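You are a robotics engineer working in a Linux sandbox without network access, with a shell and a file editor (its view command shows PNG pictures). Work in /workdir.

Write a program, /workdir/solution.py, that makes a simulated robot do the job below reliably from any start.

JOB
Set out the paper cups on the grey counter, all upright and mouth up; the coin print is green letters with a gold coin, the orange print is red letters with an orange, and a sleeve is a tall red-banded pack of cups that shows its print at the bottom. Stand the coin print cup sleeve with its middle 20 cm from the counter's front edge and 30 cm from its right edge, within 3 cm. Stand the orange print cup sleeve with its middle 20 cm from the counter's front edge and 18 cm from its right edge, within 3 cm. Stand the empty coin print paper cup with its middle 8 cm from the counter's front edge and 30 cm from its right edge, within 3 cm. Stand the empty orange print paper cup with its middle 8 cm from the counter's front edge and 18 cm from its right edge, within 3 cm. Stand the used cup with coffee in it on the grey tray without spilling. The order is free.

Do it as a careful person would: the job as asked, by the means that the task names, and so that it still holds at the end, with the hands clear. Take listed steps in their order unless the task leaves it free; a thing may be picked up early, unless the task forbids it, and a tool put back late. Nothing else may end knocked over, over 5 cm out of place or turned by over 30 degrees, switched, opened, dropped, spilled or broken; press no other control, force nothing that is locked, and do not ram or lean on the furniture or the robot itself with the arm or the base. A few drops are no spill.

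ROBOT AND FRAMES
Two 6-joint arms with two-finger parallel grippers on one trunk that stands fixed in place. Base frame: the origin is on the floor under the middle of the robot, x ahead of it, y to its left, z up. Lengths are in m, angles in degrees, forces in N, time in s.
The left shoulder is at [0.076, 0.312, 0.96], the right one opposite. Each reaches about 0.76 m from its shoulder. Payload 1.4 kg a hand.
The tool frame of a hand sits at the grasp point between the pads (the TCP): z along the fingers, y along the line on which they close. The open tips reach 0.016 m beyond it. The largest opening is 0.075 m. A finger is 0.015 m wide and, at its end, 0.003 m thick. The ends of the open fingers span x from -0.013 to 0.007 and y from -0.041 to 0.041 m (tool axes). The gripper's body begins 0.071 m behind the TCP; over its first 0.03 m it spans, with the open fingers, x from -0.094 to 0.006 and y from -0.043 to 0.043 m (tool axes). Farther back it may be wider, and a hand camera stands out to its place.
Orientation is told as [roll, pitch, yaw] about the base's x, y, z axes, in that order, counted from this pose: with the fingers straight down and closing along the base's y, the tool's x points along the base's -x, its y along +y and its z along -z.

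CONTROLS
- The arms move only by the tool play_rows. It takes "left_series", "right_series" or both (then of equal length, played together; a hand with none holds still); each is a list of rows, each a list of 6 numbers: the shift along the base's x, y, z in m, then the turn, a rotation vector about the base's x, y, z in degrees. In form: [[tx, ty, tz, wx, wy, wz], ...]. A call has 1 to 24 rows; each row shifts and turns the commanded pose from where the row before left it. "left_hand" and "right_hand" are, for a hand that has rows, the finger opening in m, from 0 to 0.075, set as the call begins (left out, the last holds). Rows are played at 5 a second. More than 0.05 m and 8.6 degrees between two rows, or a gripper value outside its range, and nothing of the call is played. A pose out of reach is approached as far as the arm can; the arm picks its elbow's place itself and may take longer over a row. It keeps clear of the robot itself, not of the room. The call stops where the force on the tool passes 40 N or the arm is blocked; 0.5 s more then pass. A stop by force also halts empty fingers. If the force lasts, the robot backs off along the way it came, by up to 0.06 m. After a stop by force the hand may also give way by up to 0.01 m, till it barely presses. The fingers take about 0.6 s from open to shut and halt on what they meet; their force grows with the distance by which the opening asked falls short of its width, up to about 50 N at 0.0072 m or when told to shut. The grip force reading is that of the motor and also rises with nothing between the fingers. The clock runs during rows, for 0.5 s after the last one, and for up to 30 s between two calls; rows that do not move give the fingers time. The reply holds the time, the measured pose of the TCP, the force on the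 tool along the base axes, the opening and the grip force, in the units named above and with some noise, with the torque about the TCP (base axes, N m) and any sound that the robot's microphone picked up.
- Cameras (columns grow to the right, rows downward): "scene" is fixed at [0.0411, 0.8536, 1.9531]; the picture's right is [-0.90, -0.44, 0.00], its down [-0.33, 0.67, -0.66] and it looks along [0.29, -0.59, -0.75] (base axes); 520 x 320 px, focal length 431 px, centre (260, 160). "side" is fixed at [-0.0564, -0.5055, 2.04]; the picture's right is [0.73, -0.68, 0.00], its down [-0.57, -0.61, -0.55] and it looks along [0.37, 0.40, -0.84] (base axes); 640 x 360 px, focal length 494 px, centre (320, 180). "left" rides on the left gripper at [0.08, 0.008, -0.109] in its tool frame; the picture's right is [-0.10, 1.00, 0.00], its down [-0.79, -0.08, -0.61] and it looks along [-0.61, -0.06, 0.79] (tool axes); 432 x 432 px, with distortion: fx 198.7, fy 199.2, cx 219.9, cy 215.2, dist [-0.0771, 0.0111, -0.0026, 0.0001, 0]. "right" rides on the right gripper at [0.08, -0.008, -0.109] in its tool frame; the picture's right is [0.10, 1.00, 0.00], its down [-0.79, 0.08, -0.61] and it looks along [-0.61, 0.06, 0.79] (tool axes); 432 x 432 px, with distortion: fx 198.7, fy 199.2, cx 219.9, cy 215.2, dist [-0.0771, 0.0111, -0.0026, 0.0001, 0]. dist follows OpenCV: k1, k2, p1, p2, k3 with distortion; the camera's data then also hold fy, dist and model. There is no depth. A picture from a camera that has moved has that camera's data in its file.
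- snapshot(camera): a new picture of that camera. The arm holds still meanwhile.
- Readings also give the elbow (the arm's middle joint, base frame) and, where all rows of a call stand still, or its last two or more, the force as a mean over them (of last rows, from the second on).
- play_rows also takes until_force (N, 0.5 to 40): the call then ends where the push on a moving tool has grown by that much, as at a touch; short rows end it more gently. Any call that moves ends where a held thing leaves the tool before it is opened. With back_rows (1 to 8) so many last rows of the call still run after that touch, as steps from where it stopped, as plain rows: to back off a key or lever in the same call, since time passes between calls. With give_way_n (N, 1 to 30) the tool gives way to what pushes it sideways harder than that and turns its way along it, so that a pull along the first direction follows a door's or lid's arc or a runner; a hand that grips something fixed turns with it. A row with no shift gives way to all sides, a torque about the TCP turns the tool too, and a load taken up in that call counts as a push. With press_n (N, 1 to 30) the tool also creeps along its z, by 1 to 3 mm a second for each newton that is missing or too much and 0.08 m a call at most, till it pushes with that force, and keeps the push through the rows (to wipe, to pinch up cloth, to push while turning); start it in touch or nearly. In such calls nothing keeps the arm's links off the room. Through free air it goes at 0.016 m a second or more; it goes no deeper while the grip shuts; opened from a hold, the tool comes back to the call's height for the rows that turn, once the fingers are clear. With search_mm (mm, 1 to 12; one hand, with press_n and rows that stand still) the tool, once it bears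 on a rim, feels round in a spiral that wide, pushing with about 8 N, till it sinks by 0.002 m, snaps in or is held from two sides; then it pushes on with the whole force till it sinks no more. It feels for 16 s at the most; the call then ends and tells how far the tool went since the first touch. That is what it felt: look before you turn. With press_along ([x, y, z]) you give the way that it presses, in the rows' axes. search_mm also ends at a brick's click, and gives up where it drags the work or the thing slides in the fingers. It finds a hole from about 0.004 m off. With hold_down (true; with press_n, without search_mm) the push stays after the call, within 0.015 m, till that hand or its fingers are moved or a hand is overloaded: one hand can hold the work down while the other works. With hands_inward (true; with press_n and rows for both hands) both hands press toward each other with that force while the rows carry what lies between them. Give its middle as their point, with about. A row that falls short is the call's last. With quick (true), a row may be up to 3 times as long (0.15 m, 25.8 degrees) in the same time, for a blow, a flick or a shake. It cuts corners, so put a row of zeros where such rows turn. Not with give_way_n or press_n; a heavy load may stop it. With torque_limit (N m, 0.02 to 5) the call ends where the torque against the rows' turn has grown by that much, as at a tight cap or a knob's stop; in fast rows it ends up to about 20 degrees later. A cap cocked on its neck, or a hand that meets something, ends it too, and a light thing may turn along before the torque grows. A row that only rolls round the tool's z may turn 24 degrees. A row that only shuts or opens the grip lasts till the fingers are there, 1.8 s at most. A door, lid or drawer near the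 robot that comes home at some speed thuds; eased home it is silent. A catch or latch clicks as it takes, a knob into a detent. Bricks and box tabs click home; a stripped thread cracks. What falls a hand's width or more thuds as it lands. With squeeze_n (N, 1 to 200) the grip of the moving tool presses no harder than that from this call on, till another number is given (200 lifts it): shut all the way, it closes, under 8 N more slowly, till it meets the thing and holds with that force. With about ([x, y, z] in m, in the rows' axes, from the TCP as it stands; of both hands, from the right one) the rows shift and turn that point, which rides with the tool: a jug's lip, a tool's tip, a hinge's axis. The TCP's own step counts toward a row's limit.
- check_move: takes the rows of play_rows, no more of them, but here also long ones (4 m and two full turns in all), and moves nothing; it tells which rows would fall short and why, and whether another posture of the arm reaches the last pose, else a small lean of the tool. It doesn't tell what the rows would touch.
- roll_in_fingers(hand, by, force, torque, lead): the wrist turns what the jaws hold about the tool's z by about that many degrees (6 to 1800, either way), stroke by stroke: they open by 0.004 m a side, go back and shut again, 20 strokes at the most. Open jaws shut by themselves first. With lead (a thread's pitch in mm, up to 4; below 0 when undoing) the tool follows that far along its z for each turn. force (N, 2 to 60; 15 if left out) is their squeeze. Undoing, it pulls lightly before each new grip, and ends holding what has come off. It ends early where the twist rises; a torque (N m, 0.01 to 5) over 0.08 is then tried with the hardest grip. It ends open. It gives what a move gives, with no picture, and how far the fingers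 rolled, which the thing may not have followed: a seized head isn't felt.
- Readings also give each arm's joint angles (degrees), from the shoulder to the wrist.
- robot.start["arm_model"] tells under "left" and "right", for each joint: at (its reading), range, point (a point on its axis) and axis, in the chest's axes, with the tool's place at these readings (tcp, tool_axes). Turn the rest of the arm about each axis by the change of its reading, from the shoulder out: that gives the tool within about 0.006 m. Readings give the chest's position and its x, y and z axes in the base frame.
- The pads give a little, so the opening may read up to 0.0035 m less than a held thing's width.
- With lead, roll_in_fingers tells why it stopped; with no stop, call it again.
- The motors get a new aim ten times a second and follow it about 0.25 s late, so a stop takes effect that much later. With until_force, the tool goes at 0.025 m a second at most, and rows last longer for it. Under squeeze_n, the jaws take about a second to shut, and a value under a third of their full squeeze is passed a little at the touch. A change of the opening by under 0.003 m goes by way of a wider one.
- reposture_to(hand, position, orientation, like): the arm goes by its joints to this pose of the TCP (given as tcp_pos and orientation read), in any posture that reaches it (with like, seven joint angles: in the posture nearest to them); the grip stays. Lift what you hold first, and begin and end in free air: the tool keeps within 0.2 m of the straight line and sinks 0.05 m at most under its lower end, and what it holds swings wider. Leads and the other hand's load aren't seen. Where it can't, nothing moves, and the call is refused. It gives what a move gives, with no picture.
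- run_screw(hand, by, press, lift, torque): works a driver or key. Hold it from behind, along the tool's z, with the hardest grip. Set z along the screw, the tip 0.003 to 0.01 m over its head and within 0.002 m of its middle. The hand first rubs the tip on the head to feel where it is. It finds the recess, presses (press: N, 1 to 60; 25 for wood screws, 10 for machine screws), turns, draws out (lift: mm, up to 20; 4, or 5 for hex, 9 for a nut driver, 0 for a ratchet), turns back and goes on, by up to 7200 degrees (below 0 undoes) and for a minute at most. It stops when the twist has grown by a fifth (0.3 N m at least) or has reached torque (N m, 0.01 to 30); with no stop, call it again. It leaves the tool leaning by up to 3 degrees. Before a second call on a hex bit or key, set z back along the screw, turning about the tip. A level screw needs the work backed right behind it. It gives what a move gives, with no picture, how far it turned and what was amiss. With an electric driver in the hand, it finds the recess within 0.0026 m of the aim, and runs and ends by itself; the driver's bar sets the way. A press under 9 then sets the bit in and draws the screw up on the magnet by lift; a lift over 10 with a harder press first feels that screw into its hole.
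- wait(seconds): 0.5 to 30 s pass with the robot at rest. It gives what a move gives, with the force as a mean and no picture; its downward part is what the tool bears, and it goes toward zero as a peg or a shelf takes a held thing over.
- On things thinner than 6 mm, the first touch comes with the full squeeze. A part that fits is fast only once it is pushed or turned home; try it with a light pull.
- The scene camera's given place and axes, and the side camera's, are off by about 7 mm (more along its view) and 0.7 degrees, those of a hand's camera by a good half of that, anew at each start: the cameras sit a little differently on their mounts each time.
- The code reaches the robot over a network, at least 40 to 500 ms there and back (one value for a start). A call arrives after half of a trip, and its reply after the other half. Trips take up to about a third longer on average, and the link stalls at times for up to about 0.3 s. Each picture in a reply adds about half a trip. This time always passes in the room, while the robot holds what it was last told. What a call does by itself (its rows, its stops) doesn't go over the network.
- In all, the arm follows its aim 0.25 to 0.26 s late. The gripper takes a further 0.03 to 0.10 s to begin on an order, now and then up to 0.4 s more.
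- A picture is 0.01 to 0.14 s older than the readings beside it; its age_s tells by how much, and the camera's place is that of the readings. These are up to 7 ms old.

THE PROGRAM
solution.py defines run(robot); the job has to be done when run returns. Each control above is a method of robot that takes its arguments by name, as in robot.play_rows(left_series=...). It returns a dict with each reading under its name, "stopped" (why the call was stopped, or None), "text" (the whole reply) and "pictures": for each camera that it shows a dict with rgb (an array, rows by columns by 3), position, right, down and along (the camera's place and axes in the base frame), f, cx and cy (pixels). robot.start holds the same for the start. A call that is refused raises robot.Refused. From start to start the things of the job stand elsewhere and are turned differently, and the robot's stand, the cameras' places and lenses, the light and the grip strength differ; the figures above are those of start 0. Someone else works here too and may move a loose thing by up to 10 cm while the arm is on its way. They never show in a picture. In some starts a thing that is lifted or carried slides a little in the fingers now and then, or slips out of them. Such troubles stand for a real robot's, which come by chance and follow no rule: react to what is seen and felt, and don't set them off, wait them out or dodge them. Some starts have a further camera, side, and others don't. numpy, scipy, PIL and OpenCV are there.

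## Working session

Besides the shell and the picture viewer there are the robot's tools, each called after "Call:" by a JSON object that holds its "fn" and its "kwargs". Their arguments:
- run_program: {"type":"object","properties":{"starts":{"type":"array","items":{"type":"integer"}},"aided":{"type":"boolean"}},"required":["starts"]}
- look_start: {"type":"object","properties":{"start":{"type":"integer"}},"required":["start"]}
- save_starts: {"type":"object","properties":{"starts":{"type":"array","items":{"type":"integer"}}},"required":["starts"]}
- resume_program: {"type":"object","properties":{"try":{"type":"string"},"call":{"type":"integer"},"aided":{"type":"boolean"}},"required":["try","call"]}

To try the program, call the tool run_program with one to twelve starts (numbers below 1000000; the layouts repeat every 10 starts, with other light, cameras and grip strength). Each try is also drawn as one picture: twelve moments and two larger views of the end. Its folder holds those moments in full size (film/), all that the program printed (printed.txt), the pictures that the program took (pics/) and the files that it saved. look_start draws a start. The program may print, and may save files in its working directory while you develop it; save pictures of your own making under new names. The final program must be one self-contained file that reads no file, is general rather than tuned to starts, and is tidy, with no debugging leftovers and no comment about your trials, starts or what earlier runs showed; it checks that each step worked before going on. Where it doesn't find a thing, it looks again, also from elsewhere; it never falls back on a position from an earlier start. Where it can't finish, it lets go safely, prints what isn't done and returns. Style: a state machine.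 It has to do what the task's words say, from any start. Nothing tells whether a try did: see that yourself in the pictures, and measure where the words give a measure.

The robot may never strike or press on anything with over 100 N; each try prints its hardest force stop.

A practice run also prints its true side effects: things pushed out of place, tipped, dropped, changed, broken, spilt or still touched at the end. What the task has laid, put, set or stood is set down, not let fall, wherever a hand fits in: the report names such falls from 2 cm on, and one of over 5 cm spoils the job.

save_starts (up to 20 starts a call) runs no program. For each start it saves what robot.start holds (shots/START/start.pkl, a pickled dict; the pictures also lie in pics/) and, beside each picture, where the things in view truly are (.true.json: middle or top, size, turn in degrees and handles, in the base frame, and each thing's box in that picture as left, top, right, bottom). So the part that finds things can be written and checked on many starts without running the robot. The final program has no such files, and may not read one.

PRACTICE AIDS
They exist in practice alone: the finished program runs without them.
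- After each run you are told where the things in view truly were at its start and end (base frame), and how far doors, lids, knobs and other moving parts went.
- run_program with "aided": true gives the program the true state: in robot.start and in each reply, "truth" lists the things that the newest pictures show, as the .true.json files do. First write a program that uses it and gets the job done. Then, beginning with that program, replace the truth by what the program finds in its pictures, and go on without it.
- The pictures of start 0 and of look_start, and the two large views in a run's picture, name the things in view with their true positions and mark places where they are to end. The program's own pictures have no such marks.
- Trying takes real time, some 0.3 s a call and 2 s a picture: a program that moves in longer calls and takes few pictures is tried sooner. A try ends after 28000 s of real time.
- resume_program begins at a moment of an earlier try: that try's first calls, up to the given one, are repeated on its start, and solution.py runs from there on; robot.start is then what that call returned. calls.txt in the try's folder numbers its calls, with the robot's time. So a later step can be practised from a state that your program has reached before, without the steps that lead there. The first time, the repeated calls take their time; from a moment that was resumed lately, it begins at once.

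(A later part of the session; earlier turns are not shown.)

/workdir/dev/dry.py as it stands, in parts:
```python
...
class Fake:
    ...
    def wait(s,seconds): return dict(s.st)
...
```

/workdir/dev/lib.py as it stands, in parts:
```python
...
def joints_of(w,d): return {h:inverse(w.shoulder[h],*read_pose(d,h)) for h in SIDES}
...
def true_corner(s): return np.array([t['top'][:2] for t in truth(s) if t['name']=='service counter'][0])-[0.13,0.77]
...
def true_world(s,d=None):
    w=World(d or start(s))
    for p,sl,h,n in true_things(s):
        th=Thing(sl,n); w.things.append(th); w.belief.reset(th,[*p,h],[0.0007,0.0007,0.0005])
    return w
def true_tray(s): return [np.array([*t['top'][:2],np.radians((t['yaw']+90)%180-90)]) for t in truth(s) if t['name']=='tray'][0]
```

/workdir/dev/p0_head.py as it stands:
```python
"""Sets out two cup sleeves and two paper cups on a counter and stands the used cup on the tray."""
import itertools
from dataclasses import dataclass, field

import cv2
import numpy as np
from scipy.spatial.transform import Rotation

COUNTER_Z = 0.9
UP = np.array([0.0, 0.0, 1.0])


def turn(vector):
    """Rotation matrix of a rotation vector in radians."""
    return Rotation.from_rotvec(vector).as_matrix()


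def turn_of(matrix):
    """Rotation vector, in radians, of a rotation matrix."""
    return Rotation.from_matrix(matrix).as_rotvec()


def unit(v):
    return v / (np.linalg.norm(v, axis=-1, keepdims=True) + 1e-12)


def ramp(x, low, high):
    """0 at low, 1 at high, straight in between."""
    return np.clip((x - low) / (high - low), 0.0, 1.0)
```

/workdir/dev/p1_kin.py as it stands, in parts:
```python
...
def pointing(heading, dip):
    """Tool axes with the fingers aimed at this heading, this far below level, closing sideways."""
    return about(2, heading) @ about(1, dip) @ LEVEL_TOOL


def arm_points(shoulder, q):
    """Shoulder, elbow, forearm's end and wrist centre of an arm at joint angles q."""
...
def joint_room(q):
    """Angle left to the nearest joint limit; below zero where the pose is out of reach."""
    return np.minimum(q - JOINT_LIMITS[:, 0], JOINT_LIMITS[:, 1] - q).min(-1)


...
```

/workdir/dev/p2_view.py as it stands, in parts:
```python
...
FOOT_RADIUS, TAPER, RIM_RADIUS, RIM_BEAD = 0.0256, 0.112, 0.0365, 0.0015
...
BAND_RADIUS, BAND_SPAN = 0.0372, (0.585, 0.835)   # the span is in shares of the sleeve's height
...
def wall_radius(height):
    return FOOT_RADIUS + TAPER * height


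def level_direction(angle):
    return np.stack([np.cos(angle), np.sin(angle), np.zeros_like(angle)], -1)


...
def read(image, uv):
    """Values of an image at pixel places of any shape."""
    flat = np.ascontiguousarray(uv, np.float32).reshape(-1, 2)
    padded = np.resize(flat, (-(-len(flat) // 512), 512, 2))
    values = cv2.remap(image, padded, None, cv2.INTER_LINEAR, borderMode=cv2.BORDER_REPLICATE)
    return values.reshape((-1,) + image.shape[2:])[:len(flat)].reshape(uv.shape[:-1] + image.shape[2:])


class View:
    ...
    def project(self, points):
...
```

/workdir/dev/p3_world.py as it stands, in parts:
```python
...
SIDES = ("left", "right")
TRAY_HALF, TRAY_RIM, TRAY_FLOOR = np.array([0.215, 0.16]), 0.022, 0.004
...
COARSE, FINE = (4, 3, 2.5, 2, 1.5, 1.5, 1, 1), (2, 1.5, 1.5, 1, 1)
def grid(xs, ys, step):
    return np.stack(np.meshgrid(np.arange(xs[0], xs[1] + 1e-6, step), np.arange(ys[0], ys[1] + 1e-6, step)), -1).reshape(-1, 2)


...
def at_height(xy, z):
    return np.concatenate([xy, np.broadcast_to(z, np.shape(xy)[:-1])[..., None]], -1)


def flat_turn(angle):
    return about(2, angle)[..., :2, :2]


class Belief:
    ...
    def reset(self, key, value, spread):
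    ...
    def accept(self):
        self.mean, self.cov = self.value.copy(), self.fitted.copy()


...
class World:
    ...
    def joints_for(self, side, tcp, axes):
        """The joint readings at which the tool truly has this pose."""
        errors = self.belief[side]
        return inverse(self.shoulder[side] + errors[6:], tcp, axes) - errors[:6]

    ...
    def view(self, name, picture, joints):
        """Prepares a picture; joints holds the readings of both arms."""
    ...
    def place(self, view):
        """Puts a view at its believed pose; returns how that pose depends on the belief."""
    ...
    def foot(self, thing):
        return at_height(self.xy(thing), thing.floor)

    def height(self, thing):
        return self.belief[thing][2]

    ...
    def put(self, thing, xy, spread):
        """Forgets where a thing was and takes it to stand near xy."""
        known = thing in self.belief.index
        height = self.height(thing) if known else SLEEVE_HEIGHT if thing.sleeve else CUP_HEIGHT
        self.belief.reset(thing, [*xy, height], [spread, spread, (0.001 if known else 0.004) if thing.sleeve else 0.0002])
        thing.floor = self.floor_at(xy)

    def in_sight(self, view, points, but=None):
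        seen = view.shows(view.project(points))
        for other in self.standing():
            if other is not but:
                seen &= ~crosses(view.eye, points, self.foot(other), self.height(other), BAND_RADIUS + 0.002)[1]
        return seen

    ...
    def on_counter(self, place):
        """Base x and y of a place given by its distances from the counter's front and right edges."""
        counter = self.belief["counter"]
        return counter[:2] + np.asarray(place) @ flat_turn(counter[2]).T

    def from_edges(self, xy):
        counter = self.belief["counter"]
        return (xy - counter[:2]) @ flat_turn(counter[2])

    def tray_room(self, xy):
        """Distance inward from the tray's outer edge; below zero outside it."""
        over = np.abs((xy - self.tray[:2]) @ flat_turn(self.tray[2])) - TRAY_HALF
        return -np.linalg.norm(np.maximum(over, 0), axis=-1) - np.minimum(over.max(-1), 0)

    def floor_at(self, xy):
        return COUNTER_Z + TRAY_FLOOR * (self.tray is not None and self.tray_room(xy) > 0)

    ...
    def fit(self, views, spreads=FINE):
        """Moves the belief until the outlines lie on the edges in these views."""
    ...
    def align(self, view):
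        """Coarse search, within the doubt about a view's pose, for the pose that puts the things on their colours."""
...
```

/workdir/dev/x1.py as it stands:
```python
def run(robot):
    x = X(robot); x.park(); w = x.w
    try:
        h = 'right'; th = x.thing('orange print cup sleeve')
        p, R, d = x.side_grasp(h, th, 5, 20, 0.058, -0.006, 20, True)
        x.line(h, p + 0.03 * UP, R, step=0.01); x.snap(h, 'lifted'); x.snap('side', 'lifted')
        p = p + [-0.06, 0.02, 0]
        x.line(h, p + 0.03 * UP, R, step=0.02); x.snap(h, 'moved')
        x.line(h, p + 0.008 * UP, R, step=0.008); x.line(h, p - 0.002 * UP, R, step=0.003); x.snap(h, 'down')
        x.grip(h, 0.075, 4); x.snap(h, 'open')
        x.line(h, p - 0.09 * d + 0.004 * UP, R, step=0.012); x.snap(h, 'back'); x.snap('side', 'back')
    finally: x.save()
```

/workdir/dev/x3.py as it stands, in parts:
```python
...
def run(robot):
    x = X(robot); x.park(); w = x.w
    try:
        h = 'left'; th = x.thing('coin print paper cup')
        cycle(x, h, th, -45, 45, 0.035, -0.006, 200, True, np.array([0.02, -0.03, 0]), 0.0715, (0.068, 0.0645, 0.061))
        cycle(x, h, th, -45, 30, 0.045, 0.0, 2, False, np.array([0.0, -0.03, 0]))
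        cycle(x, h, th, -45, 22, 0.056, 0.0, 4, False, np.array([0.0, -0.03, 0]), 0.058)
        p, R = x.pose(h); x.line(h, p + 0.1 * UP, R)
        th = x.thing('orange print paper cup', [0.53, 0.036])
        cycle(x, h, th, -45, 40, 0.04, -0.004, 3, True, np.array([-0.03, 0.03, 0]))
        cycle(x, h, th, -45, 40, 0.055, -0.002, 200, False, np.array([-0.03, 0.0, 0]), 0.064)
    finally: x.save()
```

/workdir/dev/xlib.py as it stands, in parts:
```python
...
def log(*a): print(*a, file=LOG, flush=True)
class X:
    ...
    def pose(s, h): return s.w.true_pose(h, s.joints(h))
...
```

View /tmp/m.png

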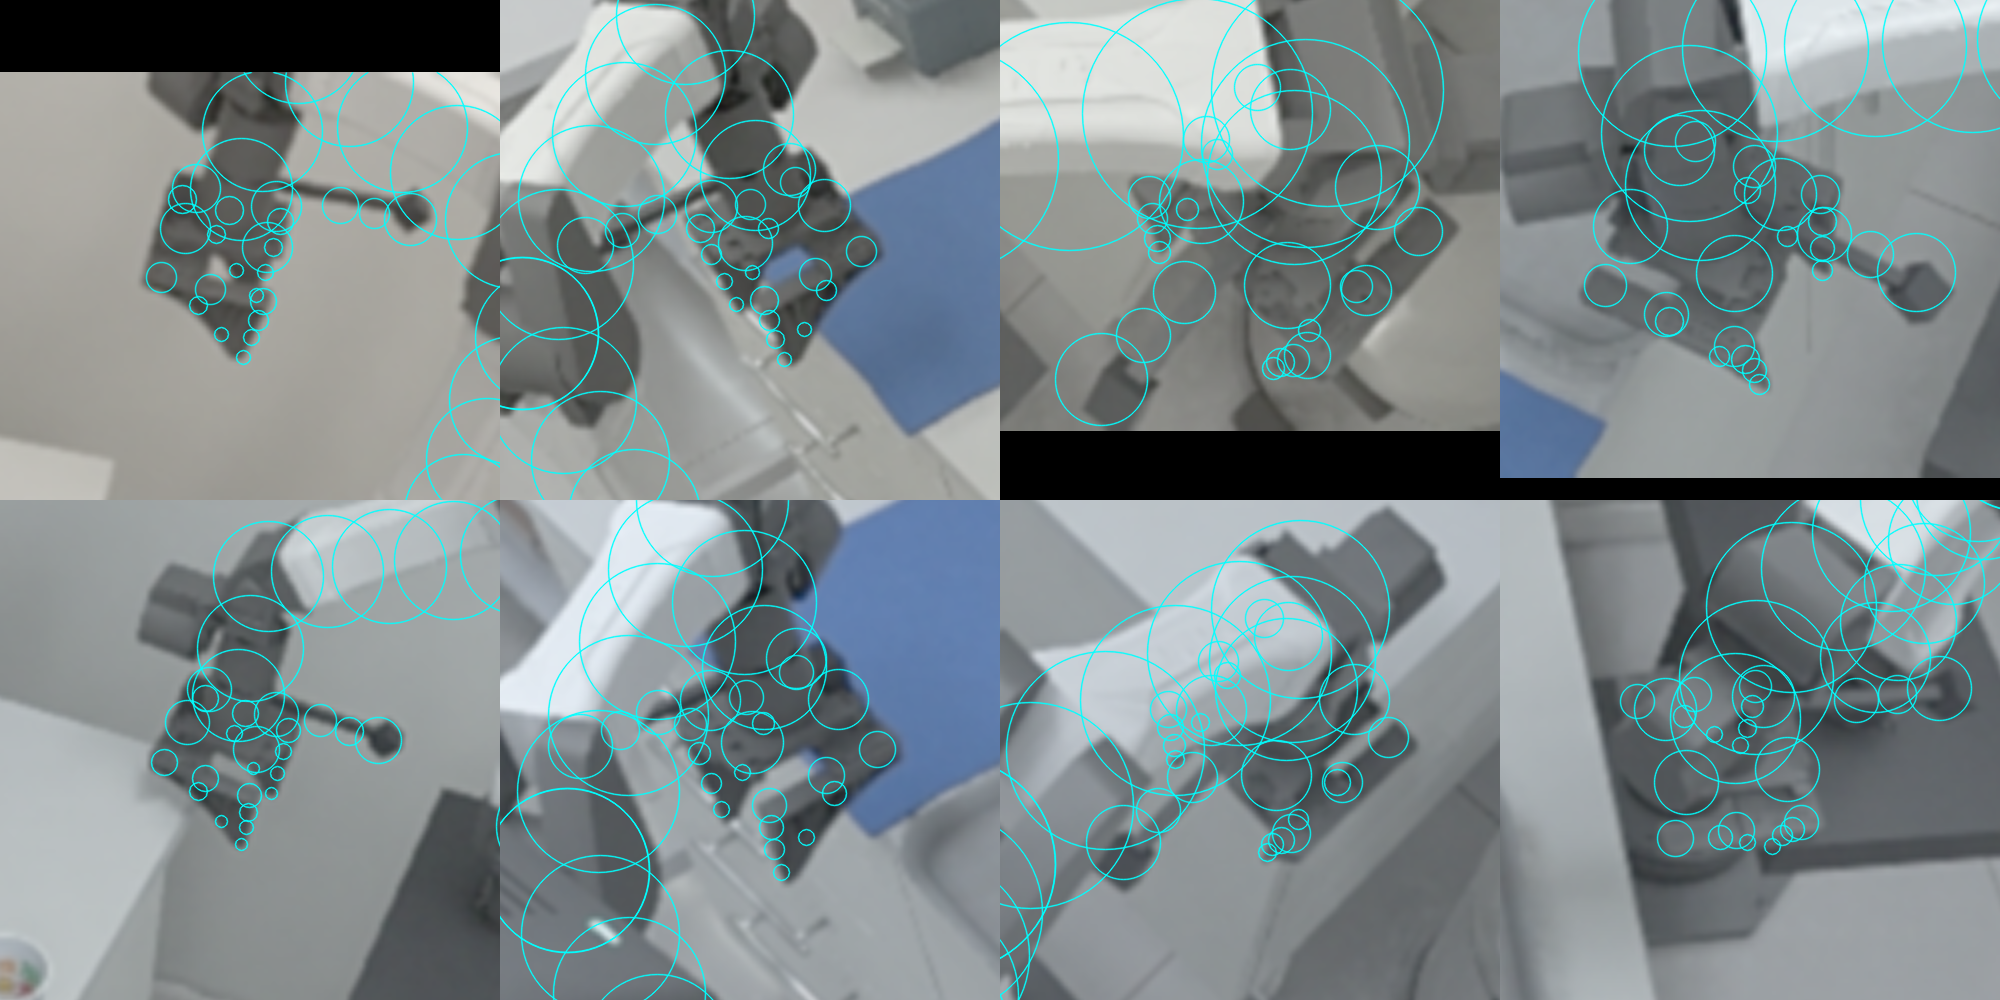

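```bash
cd /workdir && python3 - <<'E'
p='/workdir/dev/p0_head.py'; s=open(p).read()
s=s.replace("from dataclasses import dataclass, field\n","from dataclasses import dataclass, field\nfrom functools import lru_cache\n").replace("from scipy.spatial","from scipy import ndimage\nfrom scipy.spatial")
open(p,'w').write(s)
E
cat > dev/p4_plan.py <<'E'

# ---------------------------------------------------------------- planning

GOALS = {"coin sleeve": (0.20, 0.30), "orange sleeve": (0.20, 0.18), "coin cup": (0.08, 0.30), "orange cup": (0.08, 0.18)}
COFFEE = "used cup"
PARK = {"left": np.radians([5, -45, 105, 70, 0, 0]), "right": np.radians([-5, -45, 105, 70, 0, 0])}
HEADINGS = np.radians(np.arange(-90, 90.1, 7.5))
CELL, STAND_OFF, HOVER, RISES = 0.015, 0.06, 0.012, (0.09, 0.2)
LIFT, LIFT_OVER_RIM = 0.018, 0.038
MARGINS = (0.03, 0.023, 0.018, 0.014, 0.011, 0.008, 0.005)
TRAY = "tray"


@dataclass(frozen=True)
class Grip:
    """A hold from the side: the fingers' dip, the TCP's height over the foot and its lead past the thing's axis."""
    dip: float
    height: float
    lead: float
    cost: float

    def tool(self, poses, floor, back=0.0, rise=0.0):
        """TCP and tool axes for a thing at x, y with the hand at a heading."""
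        tcp = at_height(poses[..., :2], floor + self.height + rise) + (self.lead - back) * level_direction(poses[..., 2])
        return tcp, pointing(poses[..., 2], np.radians(self.dip))


SLEEVE_GRIPS = (Grip(20, 0.062, -0.006, 0.0), Grip(13, 0.082, -0.011, 25.0))
CUP_GRIPS = (Grip(45, 0.04, -0.008, 0.0), Grip(32, 0.045, -0.002, 2.0), Grip(60, 0.045, -0.014, 3.0), Grip(21, 0.06, -0.005, 8.0))


@dataclass
class Transfer:
    """One thing taken by one arm along a path of x, y and heading."""
    thing: Thing
    side: str
    grip: Grip
    path: np.ndarray
    lift: float
    cost: float


def rounded(xy):
    return tuple(np.round(xy, 4).tolist())


def distance_out(across, above):
    """Distance from a solid, given the distances from its side and from its top."""
    return np.hypot(np.maximum(across, 0), np.maximum(above, 0)) + np.minimum(np.maximum(across, above), 0)


class Planner:
    """Finds an order of transfers, and ways for the hand, that keep clear of everything as it now stands."""

    def __init__(self, world):
        self.world = world
        for name in ("carry_space", "carry_gap", "sweep", "sweep_gap"):
            setattr(self, name, lru_cache(None)(getattr(self, name)))
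        self.places = {thing: rounded(world.xy(thing)) for thing in world.things}
        if "counter" in world.belief.index:
            corner, far = world.on_counter((0, 0)), max(x for x, _ in self.places.values())
            self.origin = corner + 0.02
            axes = [np.arange(self.origin[0], far + 2 * CELL, CELL), self.origin[1] + np.arange(0, 0.75, CELL), HEADINGS]
            self.cells = np.stack(np.meshgrid(*axes, indexing="ij"), -1)

    # --- clearance

    def obstacles(self, places, but=None):
        """The tray and, as (x, y, top), the things at these places."""
        tops = [(*xy, round(self.world.floor_at(xy) + self.world.height(thing), 3))
                for thing, xy in places.items() if thing is not but]
        return tops + [TRAY] * (self.world.tray is not None)

    def gap(self, balls, obstacle):
        """Least distance of each set of balls from an obstacle."""
        centres, radii = balls
        if obstacle == TRAY:
            room = self.world.tray_room(centres[..., :2])
            across, top = np.maximum(-room, room - 0.03), COUNTER_Z + TRAY_RIM
        else:
            across, top = np.hypot(centres[..., 0] - obstacle[0], centres[..., 1] - obstacle[1]) - BAND_RADIUS, obstacle[2]
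        return (distance_out(across, centres[..., 2] - top) - radii).min(-1)

    def path_gap(self, side, path, but=None):
        """Least distance from the things along straight pieces between these joint readings."""
        balls = self.world.balls(side, np.linspace(path[:-1], path[1:], 12))
        return min([self.gap(balls, obstacle).min() for obstacle in self.obstacles(self.places, but)], default=1.0)

    def reachable(self, side, joints, tcp):
        """Whether these readings are within the joints' range and keep the hand off the trunk and the other arm."""
        wrist = arm_points(self.world.shoulder[side], joints)[..., 3, :]
        inward = 1 if side == "right" else -1
        across = [(point[..., 0] < 0.36) & (inward * point[..., 1] > 0.16) for point in (wrist, tcp)]
        return (joint_room(joints) > 0) & (np.hypot(wrist[..., 0], wrist[..., 1]) > 0.22) & ~across[0] & ~across[1]

    def sweep(self, side, grip, xy):
        """Per heading and rise: the way in from the parking pose as joint readings, its balls and whether it is in reach."""
        poses, floor = np.column_stack([np.tile(xy, (len(HEADINGS), 1)), HEADINGS]), self.world.floor_at(xy)
        stages = [[(STAND_OFF + 0.015, rise), (STAND_OFF, HOVER), (0, 0)] for rise in RISES]
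        tools = [[grip.tool(poses, floor, *stage) for stage in way] for way in stages]
        tcp, axes = (np.moveaxis([[tool[k] for tool in way] for way in tools], 2, 0) for k in (0, 1))
        joints = self.world.joints_for(side, tcp, axes)
        fine = np.concatenate([np.linspace(PARK[side], joints[:, :, 0], 10), np.linspace(joints[:, :, 0], joints[:, :, 1], 6),
                               np.linspace(joints[:, :, 1], joints[:, :, 2], 5)])
        return joints, self.world.balls(side, fine), self.reachable(side, joints, tcp).all(-1)

    def sweep_gap(self, side, grip, xy, obstacle):
        return self.gap(self.sweep(side, grip, xy)[1], obstacle).min(0)

    def access(self, side, grip, xy, obstacles):
        """Per heading and rise: the clearance on the way in to a thing at xy, or out again."""
        gaps = np.min([self.sweep_gap(side, grip, xy, obstacle) for obstacle in obstacles], 0)
        return np.where(self.sweep(side, grip, xy)[2], gaps, -1.0)

    def carry_space(self, side, grip, lift):
        """The cells that the arm reaches with a lifted thing, its balls there and the strain on its joints."""
        tcp, axes = grip.tool(self.cells, COUNTER_Z, rise=lift - 0.008)
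        joints = self.world.joints_for(side, tcp, axes)
        reach = self.reachable(side, joints, tcp)
        centres, radii = self.world.balls(side, joints[reach])
        return reach, (centres[:, 8:].astype(np.float32), radii[8:].astype(np.float32)), ramp(joint_room(joints), 0.35, 0)

    def carry_gap(self, side, grip, lift, obstacle):
        reach, balls, _ = self.carry_space(side, grip, lift)
        xy, gaps = self.cells[reach][:, :2], np.full(reach.shape, -1.0, np.float32)
        if obstacle != TRAY:
            load = np.linalg.norm(xy - obstacle[:2], axis=1) - 2 * BAND_RADIUS
        else:
            load = -self.world.tray_room(xy) - FOOT_RADIUS - 0.003 if lift < LIFT_OVER_RIM else 1.0
        gaps[reach] = np.minimum(self.gap(balls, obstacle), load)
        return gaps

    def around(self, xy):
        """Index of the four columns of cells round a place."""
        i, j = np.clip((np.subtract(xy, self.origin) // CELL).astype(int), 0, np.array(self.cells.shape[:2]) - 2)
        return np.s_[i:i + 2, j:j + 2]

    # --- single transfers

    def options(self, places, thing, target, margin):
        """The arms and grips that can do a transfer, with their clearances at its ends and in between."""
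        obstacles, ends = self.obstacles(places, thing), (places[thing], target)
        lift = LIFT_OVER_RIM if max(map(self.world.floor_at, ends)) > COUNTER_Z else LIFT
        for grip, side in itertools.product(SLEEVE_GRIPS if thing.sleeve else CUP_GRIPS, SIDES):
            access = [self.access(side, grip, xy, obstacles).max(1) for xy in ends]
            if min(gaps.max() for gaps in access) >= margin:
                carry = np.min([self.carry_gap(side, grip, lift, obstacle) for obstacle in obstacles], 0)
                labels = ndimage.label(carry >= margin)[0]
                regions = [labels[self.around(xy)][..., gaps >= margin] for xy, gaps in zip(ends, access)]
                if np.intersect1d(*regions).any():
                    yield side, grip, lift, access, carry

    def route(self, thing, target, margin, side, grip, lift, access, carry):
        """The cheapest path through the free cells: short, roomy and easy on the joints."""
        def crowding(gaps):
            return np.where(gaps >= margin, 4 * ramp(gaps, 0.05, 0) ** 3, np.inf)

        toll = 0.01 + crowding(carry) + self.carry_space(side, grip, lift)[2] ** 2
        steps = np.linalg.norm(np.moveaxis(np.indices((3, 3, 3)) - 1, 0, -1), axis=-1) * 0.3
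        first, last = (np.full(toll.shape, np.inf) for _ in range(2))
        for end, xy, gaps in zip((first, last), (self.places[thing], target), access):
            end[self.around(xy)] = 5 * (crowding(gaps) + toll[self.around(xy)])
        cost, before = last, None
        while not np.array_equal(cost, before):
            cost, before = np.minimum(cost, ndimage.grey_erosion(cost, structure=-steps, mode="nearest") + toll), cost
        trail = [np.unravel_index(np.argmin(cost + first), cost.shape)]
        total, padded = (cost + first).min(), np.pad(cost, 1, constant_values=np.inf)
        while cost[trail[-1]] < last[trail[-1]]:
            near = padded[tuple(slice(k, k + 3) for k in trail[-1])] + steps
            near[1, 1, 1] = np.inf
            trail.append(tuple(np.add(trail[-1], np.unravel_index(np.argmin(near), near.shape)) - 1))
        path = np.array([self.cells[cell] for cell in trail + trail[-1:] * (len(trail) == 1)])
        path[0, :2], path[-1, :2] = self.places[thing], target
        for _ in range(2):
            path[1:-1] = (path[:-2] + 2 * path[1:-1] + path[2:]) / 4
        return Transfer(thing, side, grip, path, lift, total + grip.cost)

    def transfer(self, thing, target, margin):
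        routes = [self.route(thing, target, margin, *option) for option in self.options(self.places, thing, target, margin)]
        return min(routes, key=lambda route: route.cost)

    def way(self, transfer, pose):
        """Joint readings between the parking pose and the hand's stand-off from this end of a transfer."""
        xy, heading = rounded(pose[:2]), np.argmin(np.abs(HEADINGS - pose[2]))
        gaps = self.access(transfer.side, transfer.grip, xy, self.obstacles(self.places, transfer.thing))[heading]
        return self.sweep(transfer.side, transfer.grip, xy)[0][heading, np.argmax(np.minimum(gaps, 0.04)), :2]

    # --- the order of transfers

    def targets(self, thing):
        """Where a thing may end: its place on the counter, or a few places on the near part of the tray."""
        if thing.role != COFFEE:
            return [rounded(self.world.on_counter(GOALS[thing.role]))]
        spots = self.world.tray[:2] + grid((-0.09, 0.09), (-0.045, 0.0), 0.045) @ flat_turn(self.world.tray[2]).T
        spots = spots[spots[:, 0] < 0.66]
        return [rounded(xy) for xy in spots[np.argsort(np.abs(spots - (0.53, spots[:, 1].min())).sum(1))][:3]]

    def spare_places(self, places, thing):
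        """Free places on the counter, out of the way of the goals, where a thing may wait."""
        spots = self.cells[2::4, 2::4, 0, :2].reshape(-1, 2)
        taken = [self.world.on_counter(goal) for goal in GOALS.values()] + [xy for other, xy in places.items() if other is not thing]
        room = np.min([np.linalg.norm(spots - xy, axis=1) for xy in taken], 0)
        free = (room > 0.11) & (self.world.tray_room(spots) < -0.05) & (self.world.from_edges(spots)[:, 1] < 0.48)
        free &= np.linalg.norm(spots - places[thing], axis=1) > 0.05
        return [rounded(xy) for xy in spots[free][np.argsort(-room[free])[:8]]]

    def order(self, places, todo, margin, detours, tried):
        """A list of (thing, target) that finishes the job with this many stops at spare places, or None."""
        if not todo:
            return []
        state = (tuple(places.values()), detours)
        if state in tried:
            return None
        tried.add(state)
        moves = [(thing, target, 0) for thing in todo for target in self.targets(thing)]
        moves += [(thing, xy, 1) for thing in places if detours for xy in self.spare_places(places, thing)]
        for thing, target, detour in moves:
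            if any(self.options(places, thing, target, margin)):
                left = [other for other in todo if other is not thing] + [thing] * detour
                rest = self.order({**places, thing: target}, left, margin, detours - detour, tried)
                if rest is not None:
                    return [(thing, target)] + rest
        return None

    def next_transfer(self, todo):
        """The first transfer of the roomiest order; without one, any transfer that puts a thing in its place."""
        searches = [(margin, 0) for margin in MARGINS[:5]] + [(MARGINS[3], 1)] + [(margin, 0) for margin in MARGINS[5:]]
        searches += [(MARGINS[5], 1), (MARGINS[5], 2)]
        for wanted in [todo] + [[thing] for thing in todo]:
            for margin, detours in searches:
                order = self.order(self.places, wanted, margin, detours, set())
                if order:
                    return self.transfer(*order[0], margin)
        return None
E
cat > /tmp/a.py <<'E'
exec(open('/workdir/dev/lib.py').read())
def plan_world(s):
    w=true_world(s); w.tray=true_tray(s); w.belief.reset('counter',[*true_corner(s),0],[1e-3]*3)
    oc=sorted([t for t in w.things if t.role=='orange print paper cup'],key=lambda t:w.xy(t)[1])
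    for t in w.things: t.role={'coin print paper cup':'coin cup','coin print cup sleeve':'coin sleeve','orange print cup sleeve':'orange sleeve','orange print paper cup':'orange cup'}[t.role]
    oc[1].role=COFFEE
    w.things.sort(key=lambda t:not t.sleeve)
    return w
if __name__=='__main__':
  for s in (0,1,2,3,5,6,7,8,9):
    w=plan_world(s); todo=list(w.things); print('layout',s)
    for k in range(8):
        if not todo: break
        t0=time.time(); P=Planner(w); 
        orig=P.transfer; M=[]
        P.transfer=lambda th,ta,m:(M.append(m),orig(th,ta,m))[1]
        T=P.next_transfer(todo)
        if T is None: print('  FAIL',[t.role for t in todo]); break
        end=T.path[-1,:2]; done=rounded(end) in P.targets(T.thing)
        print('  %-13s %-5s dip %d m %.3f head %4.0f->%4.0f n %2d cost %5.1f %s %.1fs'%(T.thing.role,T.side,T.grip.dip,M[0],*np.degrees(T.path[[0,-1],2]),len(T.path),T.cost,'' if done else 'PARK %s'%w.from_edges(end),time.time()-t0))
        w.put(T.thing,end,0.001)
        if T.thing in todo: todo.remove(T.thing)
        if not done: todo.append(T.thing)
E
cp /tmp/a.py dev/t_plan.py; time python3 dev/t_plan.py
```

```text
layout 0
  used cup      left  dip 45 m 0.023 head  -75-> -60 n 16 cost   8.2  2.1s
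  orange cup    right dip 32 m 0.023 head  -22-> -30 n 13 cost  10.7  1.8s
  coin sleeve   right dip 13 m 0.023 head    7->   7 n  7 cost  30.2  0.6s
  orange sleeve right dip 20 m 0.023 head   60->  75 n  6 cost   5.1  0.5s
  coin cup      left  dip 45 m 0.030 head  -30-> -30 n  6 cost   2.0  0.9s
layout 1
  orange cup    right dip 45 m 0.018 head   15->  15 n 10 cost   3.7  2.5s
  coin sleeve   right dip 13 m 0.018 head   60->   7 n  9 cost  36.8  1.2s
  orange sleeve right dip 13 m 0.018 head   53->  68 n  5 cost  30.9  0.8s
  coin cup      left  dip 45 m 0.023 head  -30-> -30 n  8 cost   2.7  1.4s
  used cup      left  dip 45 m 0.023 head  -22->  -7 n 12 cost   8.9  0.4s
layout 2
  orange cup    right dip 32 m 0.014 head  -30-> -30 n 16 cost  14.2  2.3s
  coin cup      left  dip 45 m 0.014 head   -7-> -30 n  7 cost   3.3  2.5s
  used cup      left  dip 45 m 0.014 head  -22->  -7 n 15 cost   6.7  1.5s
  coin sleeve   right dip 13 m 0.014 head   45->  75 n  9 cost  34.0  0.5s
  orange sleeve right dip 20 m 0.014 head   53->  68 n  6 cost  10.1  0.3s
layout 3
  orange cup    right dip 32 m 0.018 head   22->  22 n 16 cost  14.2  2.2s
  coin sleeve   right dip 13 m 0.018 head   45->  75 n 10 cost  41.3  1.3s
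  orange sleeve right dip 13 m 0.018 head   60->  68 n  6 cost  31.3  0.9s
  coin cup      left  dip 45 m 0.018 head  -30-> -30 n  6 cost   2.0  1.4s
  used cup      left  dip 45 m 0.018 head  -68-> -60 n 14 cost  13.4  0.4s
layout 5
  used cup      left  dip 32 m 0.011 head  -75->   0 n 13 cost  34.2  2.9s
  orange cup    right dip 21 m 0.011 head  -22-> -22 n 19 cost  17.2  2.1s
  coin sleeve   right dip 20 m 0.011 head   22->   0 n 14 cost  11.4  1.0s
  orange sleeve right dip 13 m 0.011 head   53->  60 n 10 cost  37.0  0.9s
  coin cup      left  dip 21 m 0.030 head  -45-> -45 n 11 cost  12.4  0.3s
layout 6
  orange cup    left  dip 32 m 0.014 head   -7-> -22 n 21 cost   9.1  2.9s
  coin sleeve   left  dip 13 m 0.014 head   38->  15 n 16 cost  48.3  1.7s
  orange sleeve right dip 20 m 0.023 head   60->  90 n 11 cost   4.7  1.3s
  coin cup      left  dip 45 m 0.023 head  -53-> -30 n 10 cost   8.7  1.2s
  used cup      left  dip 45 m 0.030 head  -15->   0 n 13 cost   7.4  0.5s
layout 7
  used cup      left  dip 45 m 0.011 head  -53-> -68 n 14 cost  15.5  3.0s
  orange cup    right dip 32 m 0.011 head   15->   0 n 20 cost  18.6  1.7s
  coin sleeve   right dip 20 m 0.011 head   45->  82 n 13 cost  12.6  0.8s
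  orange sleeve right dip 13 m 0.011 head   53->  60 n 10 cost  37.0  0.6s
  coin cup      left  dip 32 m 0.030 head   -7-> -38 n  8 cost   5.5  0.7s
layout 8
  orange cup    right dip 45 m 0.018 head   -7->  -7 n 13 cost   5.0  2.2s
  coin cup      left  dip 45 m 0.018 head  -15-> -30 n  5 cost   3.0  2.3s
  used cup      left  dip 45 m 0.018 head  -38-> -38 n 15 cost   7.6  1.0s
  coin sleeve   right dip 13 m 0.018 head   45->  75 n  8 cost  34.9  0.4s
  orange sleeve right dip 13 m 0.018 head   53->  68 n  7 cost  31.7  0.2s
layout 9
  used cup      left  dip 45 m 0.018 head  -60-> -53 n 13 cost  10.1  1.9s
  orange cup    right dip 32 m 0.018 head   15->  15 n 15 cost   9.1  1.3s
  coin sleeve   right dip 13 m 0.018 head   15->   7 n 10 cost  34.1  0.5s
  orange sleeve right dip 13 m 0.018 head   60->  68 n  5 cost  31.2  0.4s
  coin cup      left  dip 45 m 0.030 head    0-> -30 n  6 cost   2.6  0.9s
real	0m58.907s
user	0m57.403s
sys	0m1.374s
```

```bash
cd /workdir; cat > /tmp/a.py <<'E'
exec(open('/workdir/dev/lib.py').read())
rows=[]
for s in (5,0,16,3):
    w=true_world(s); w.things.sort(key=lambda t:t.role); L=pickle.load(open(f'/workdir/runs/007_start{s}/log.pkl','rb'))
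    A,Z=np.meshgrid(np.radians(np.arange(0,360,1.0)),np.arange(0.076,0.0,-0.0005))
    acc={t:[np.zeros(A.shape+(3,)),np.zeros(A.shape)] for t in w.things}
    for k,(tag,cam,r,last) in enumerate(L):
        if cam in SIDES and k%2==0:
            v=w.view(cam,r['pictures'][cam],joints_of(w,last)); w.align(v); w.fit([v],COARSE); w.belief.accept()
            for t in w.things:
                n=level_direction(A); P=w.foot(t)+n*wall_radius(Z)[...,None]+Z[...,None]*UP
                e=v.eye-P; f=np.maximum((unit(e)*(n-0.11*UP)).sum(-1),0); wt=(f/np.linalg.norm(e,axis=-1))**6*w.in_sight(v,P,t)
                acc[t][0]+=read(v.rgb,v.project(P))/w.colour[cam]*wt[...,None]; acc[t][1]+=wt
    rows.append(np.hstack([np.clip(a/(b[...,None]+1e-9)*230,0,255).astype('uint8') for a,b in acc.values()]))
    print([t.role for t in w.things])
cv2.imwrite('/tmp/m.png',np.vstack(rows)[...,::-1])
E
python3 /tmp/a.py
```

```text
['coin print cup sleeve', 'coin print paper cup', 'orange print cup sleeve', 'orange print paper cup', 'orange print paper cup']
['coin print cup sleeve', 'coin print paper cup', 'orange print cup sleeve', 'orange print paper cup', 'orange print paper cup']
['coin print cup sleeve', 'coin print paper cup', 'orange print cup sleeve', 'orange print paper cup', 'orange print paper cup']
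['coin print cup sleeve', 'coin print paper cup', 'orange print cup sleeve', 'orange print paper cup', 'orange print paper cup']
```

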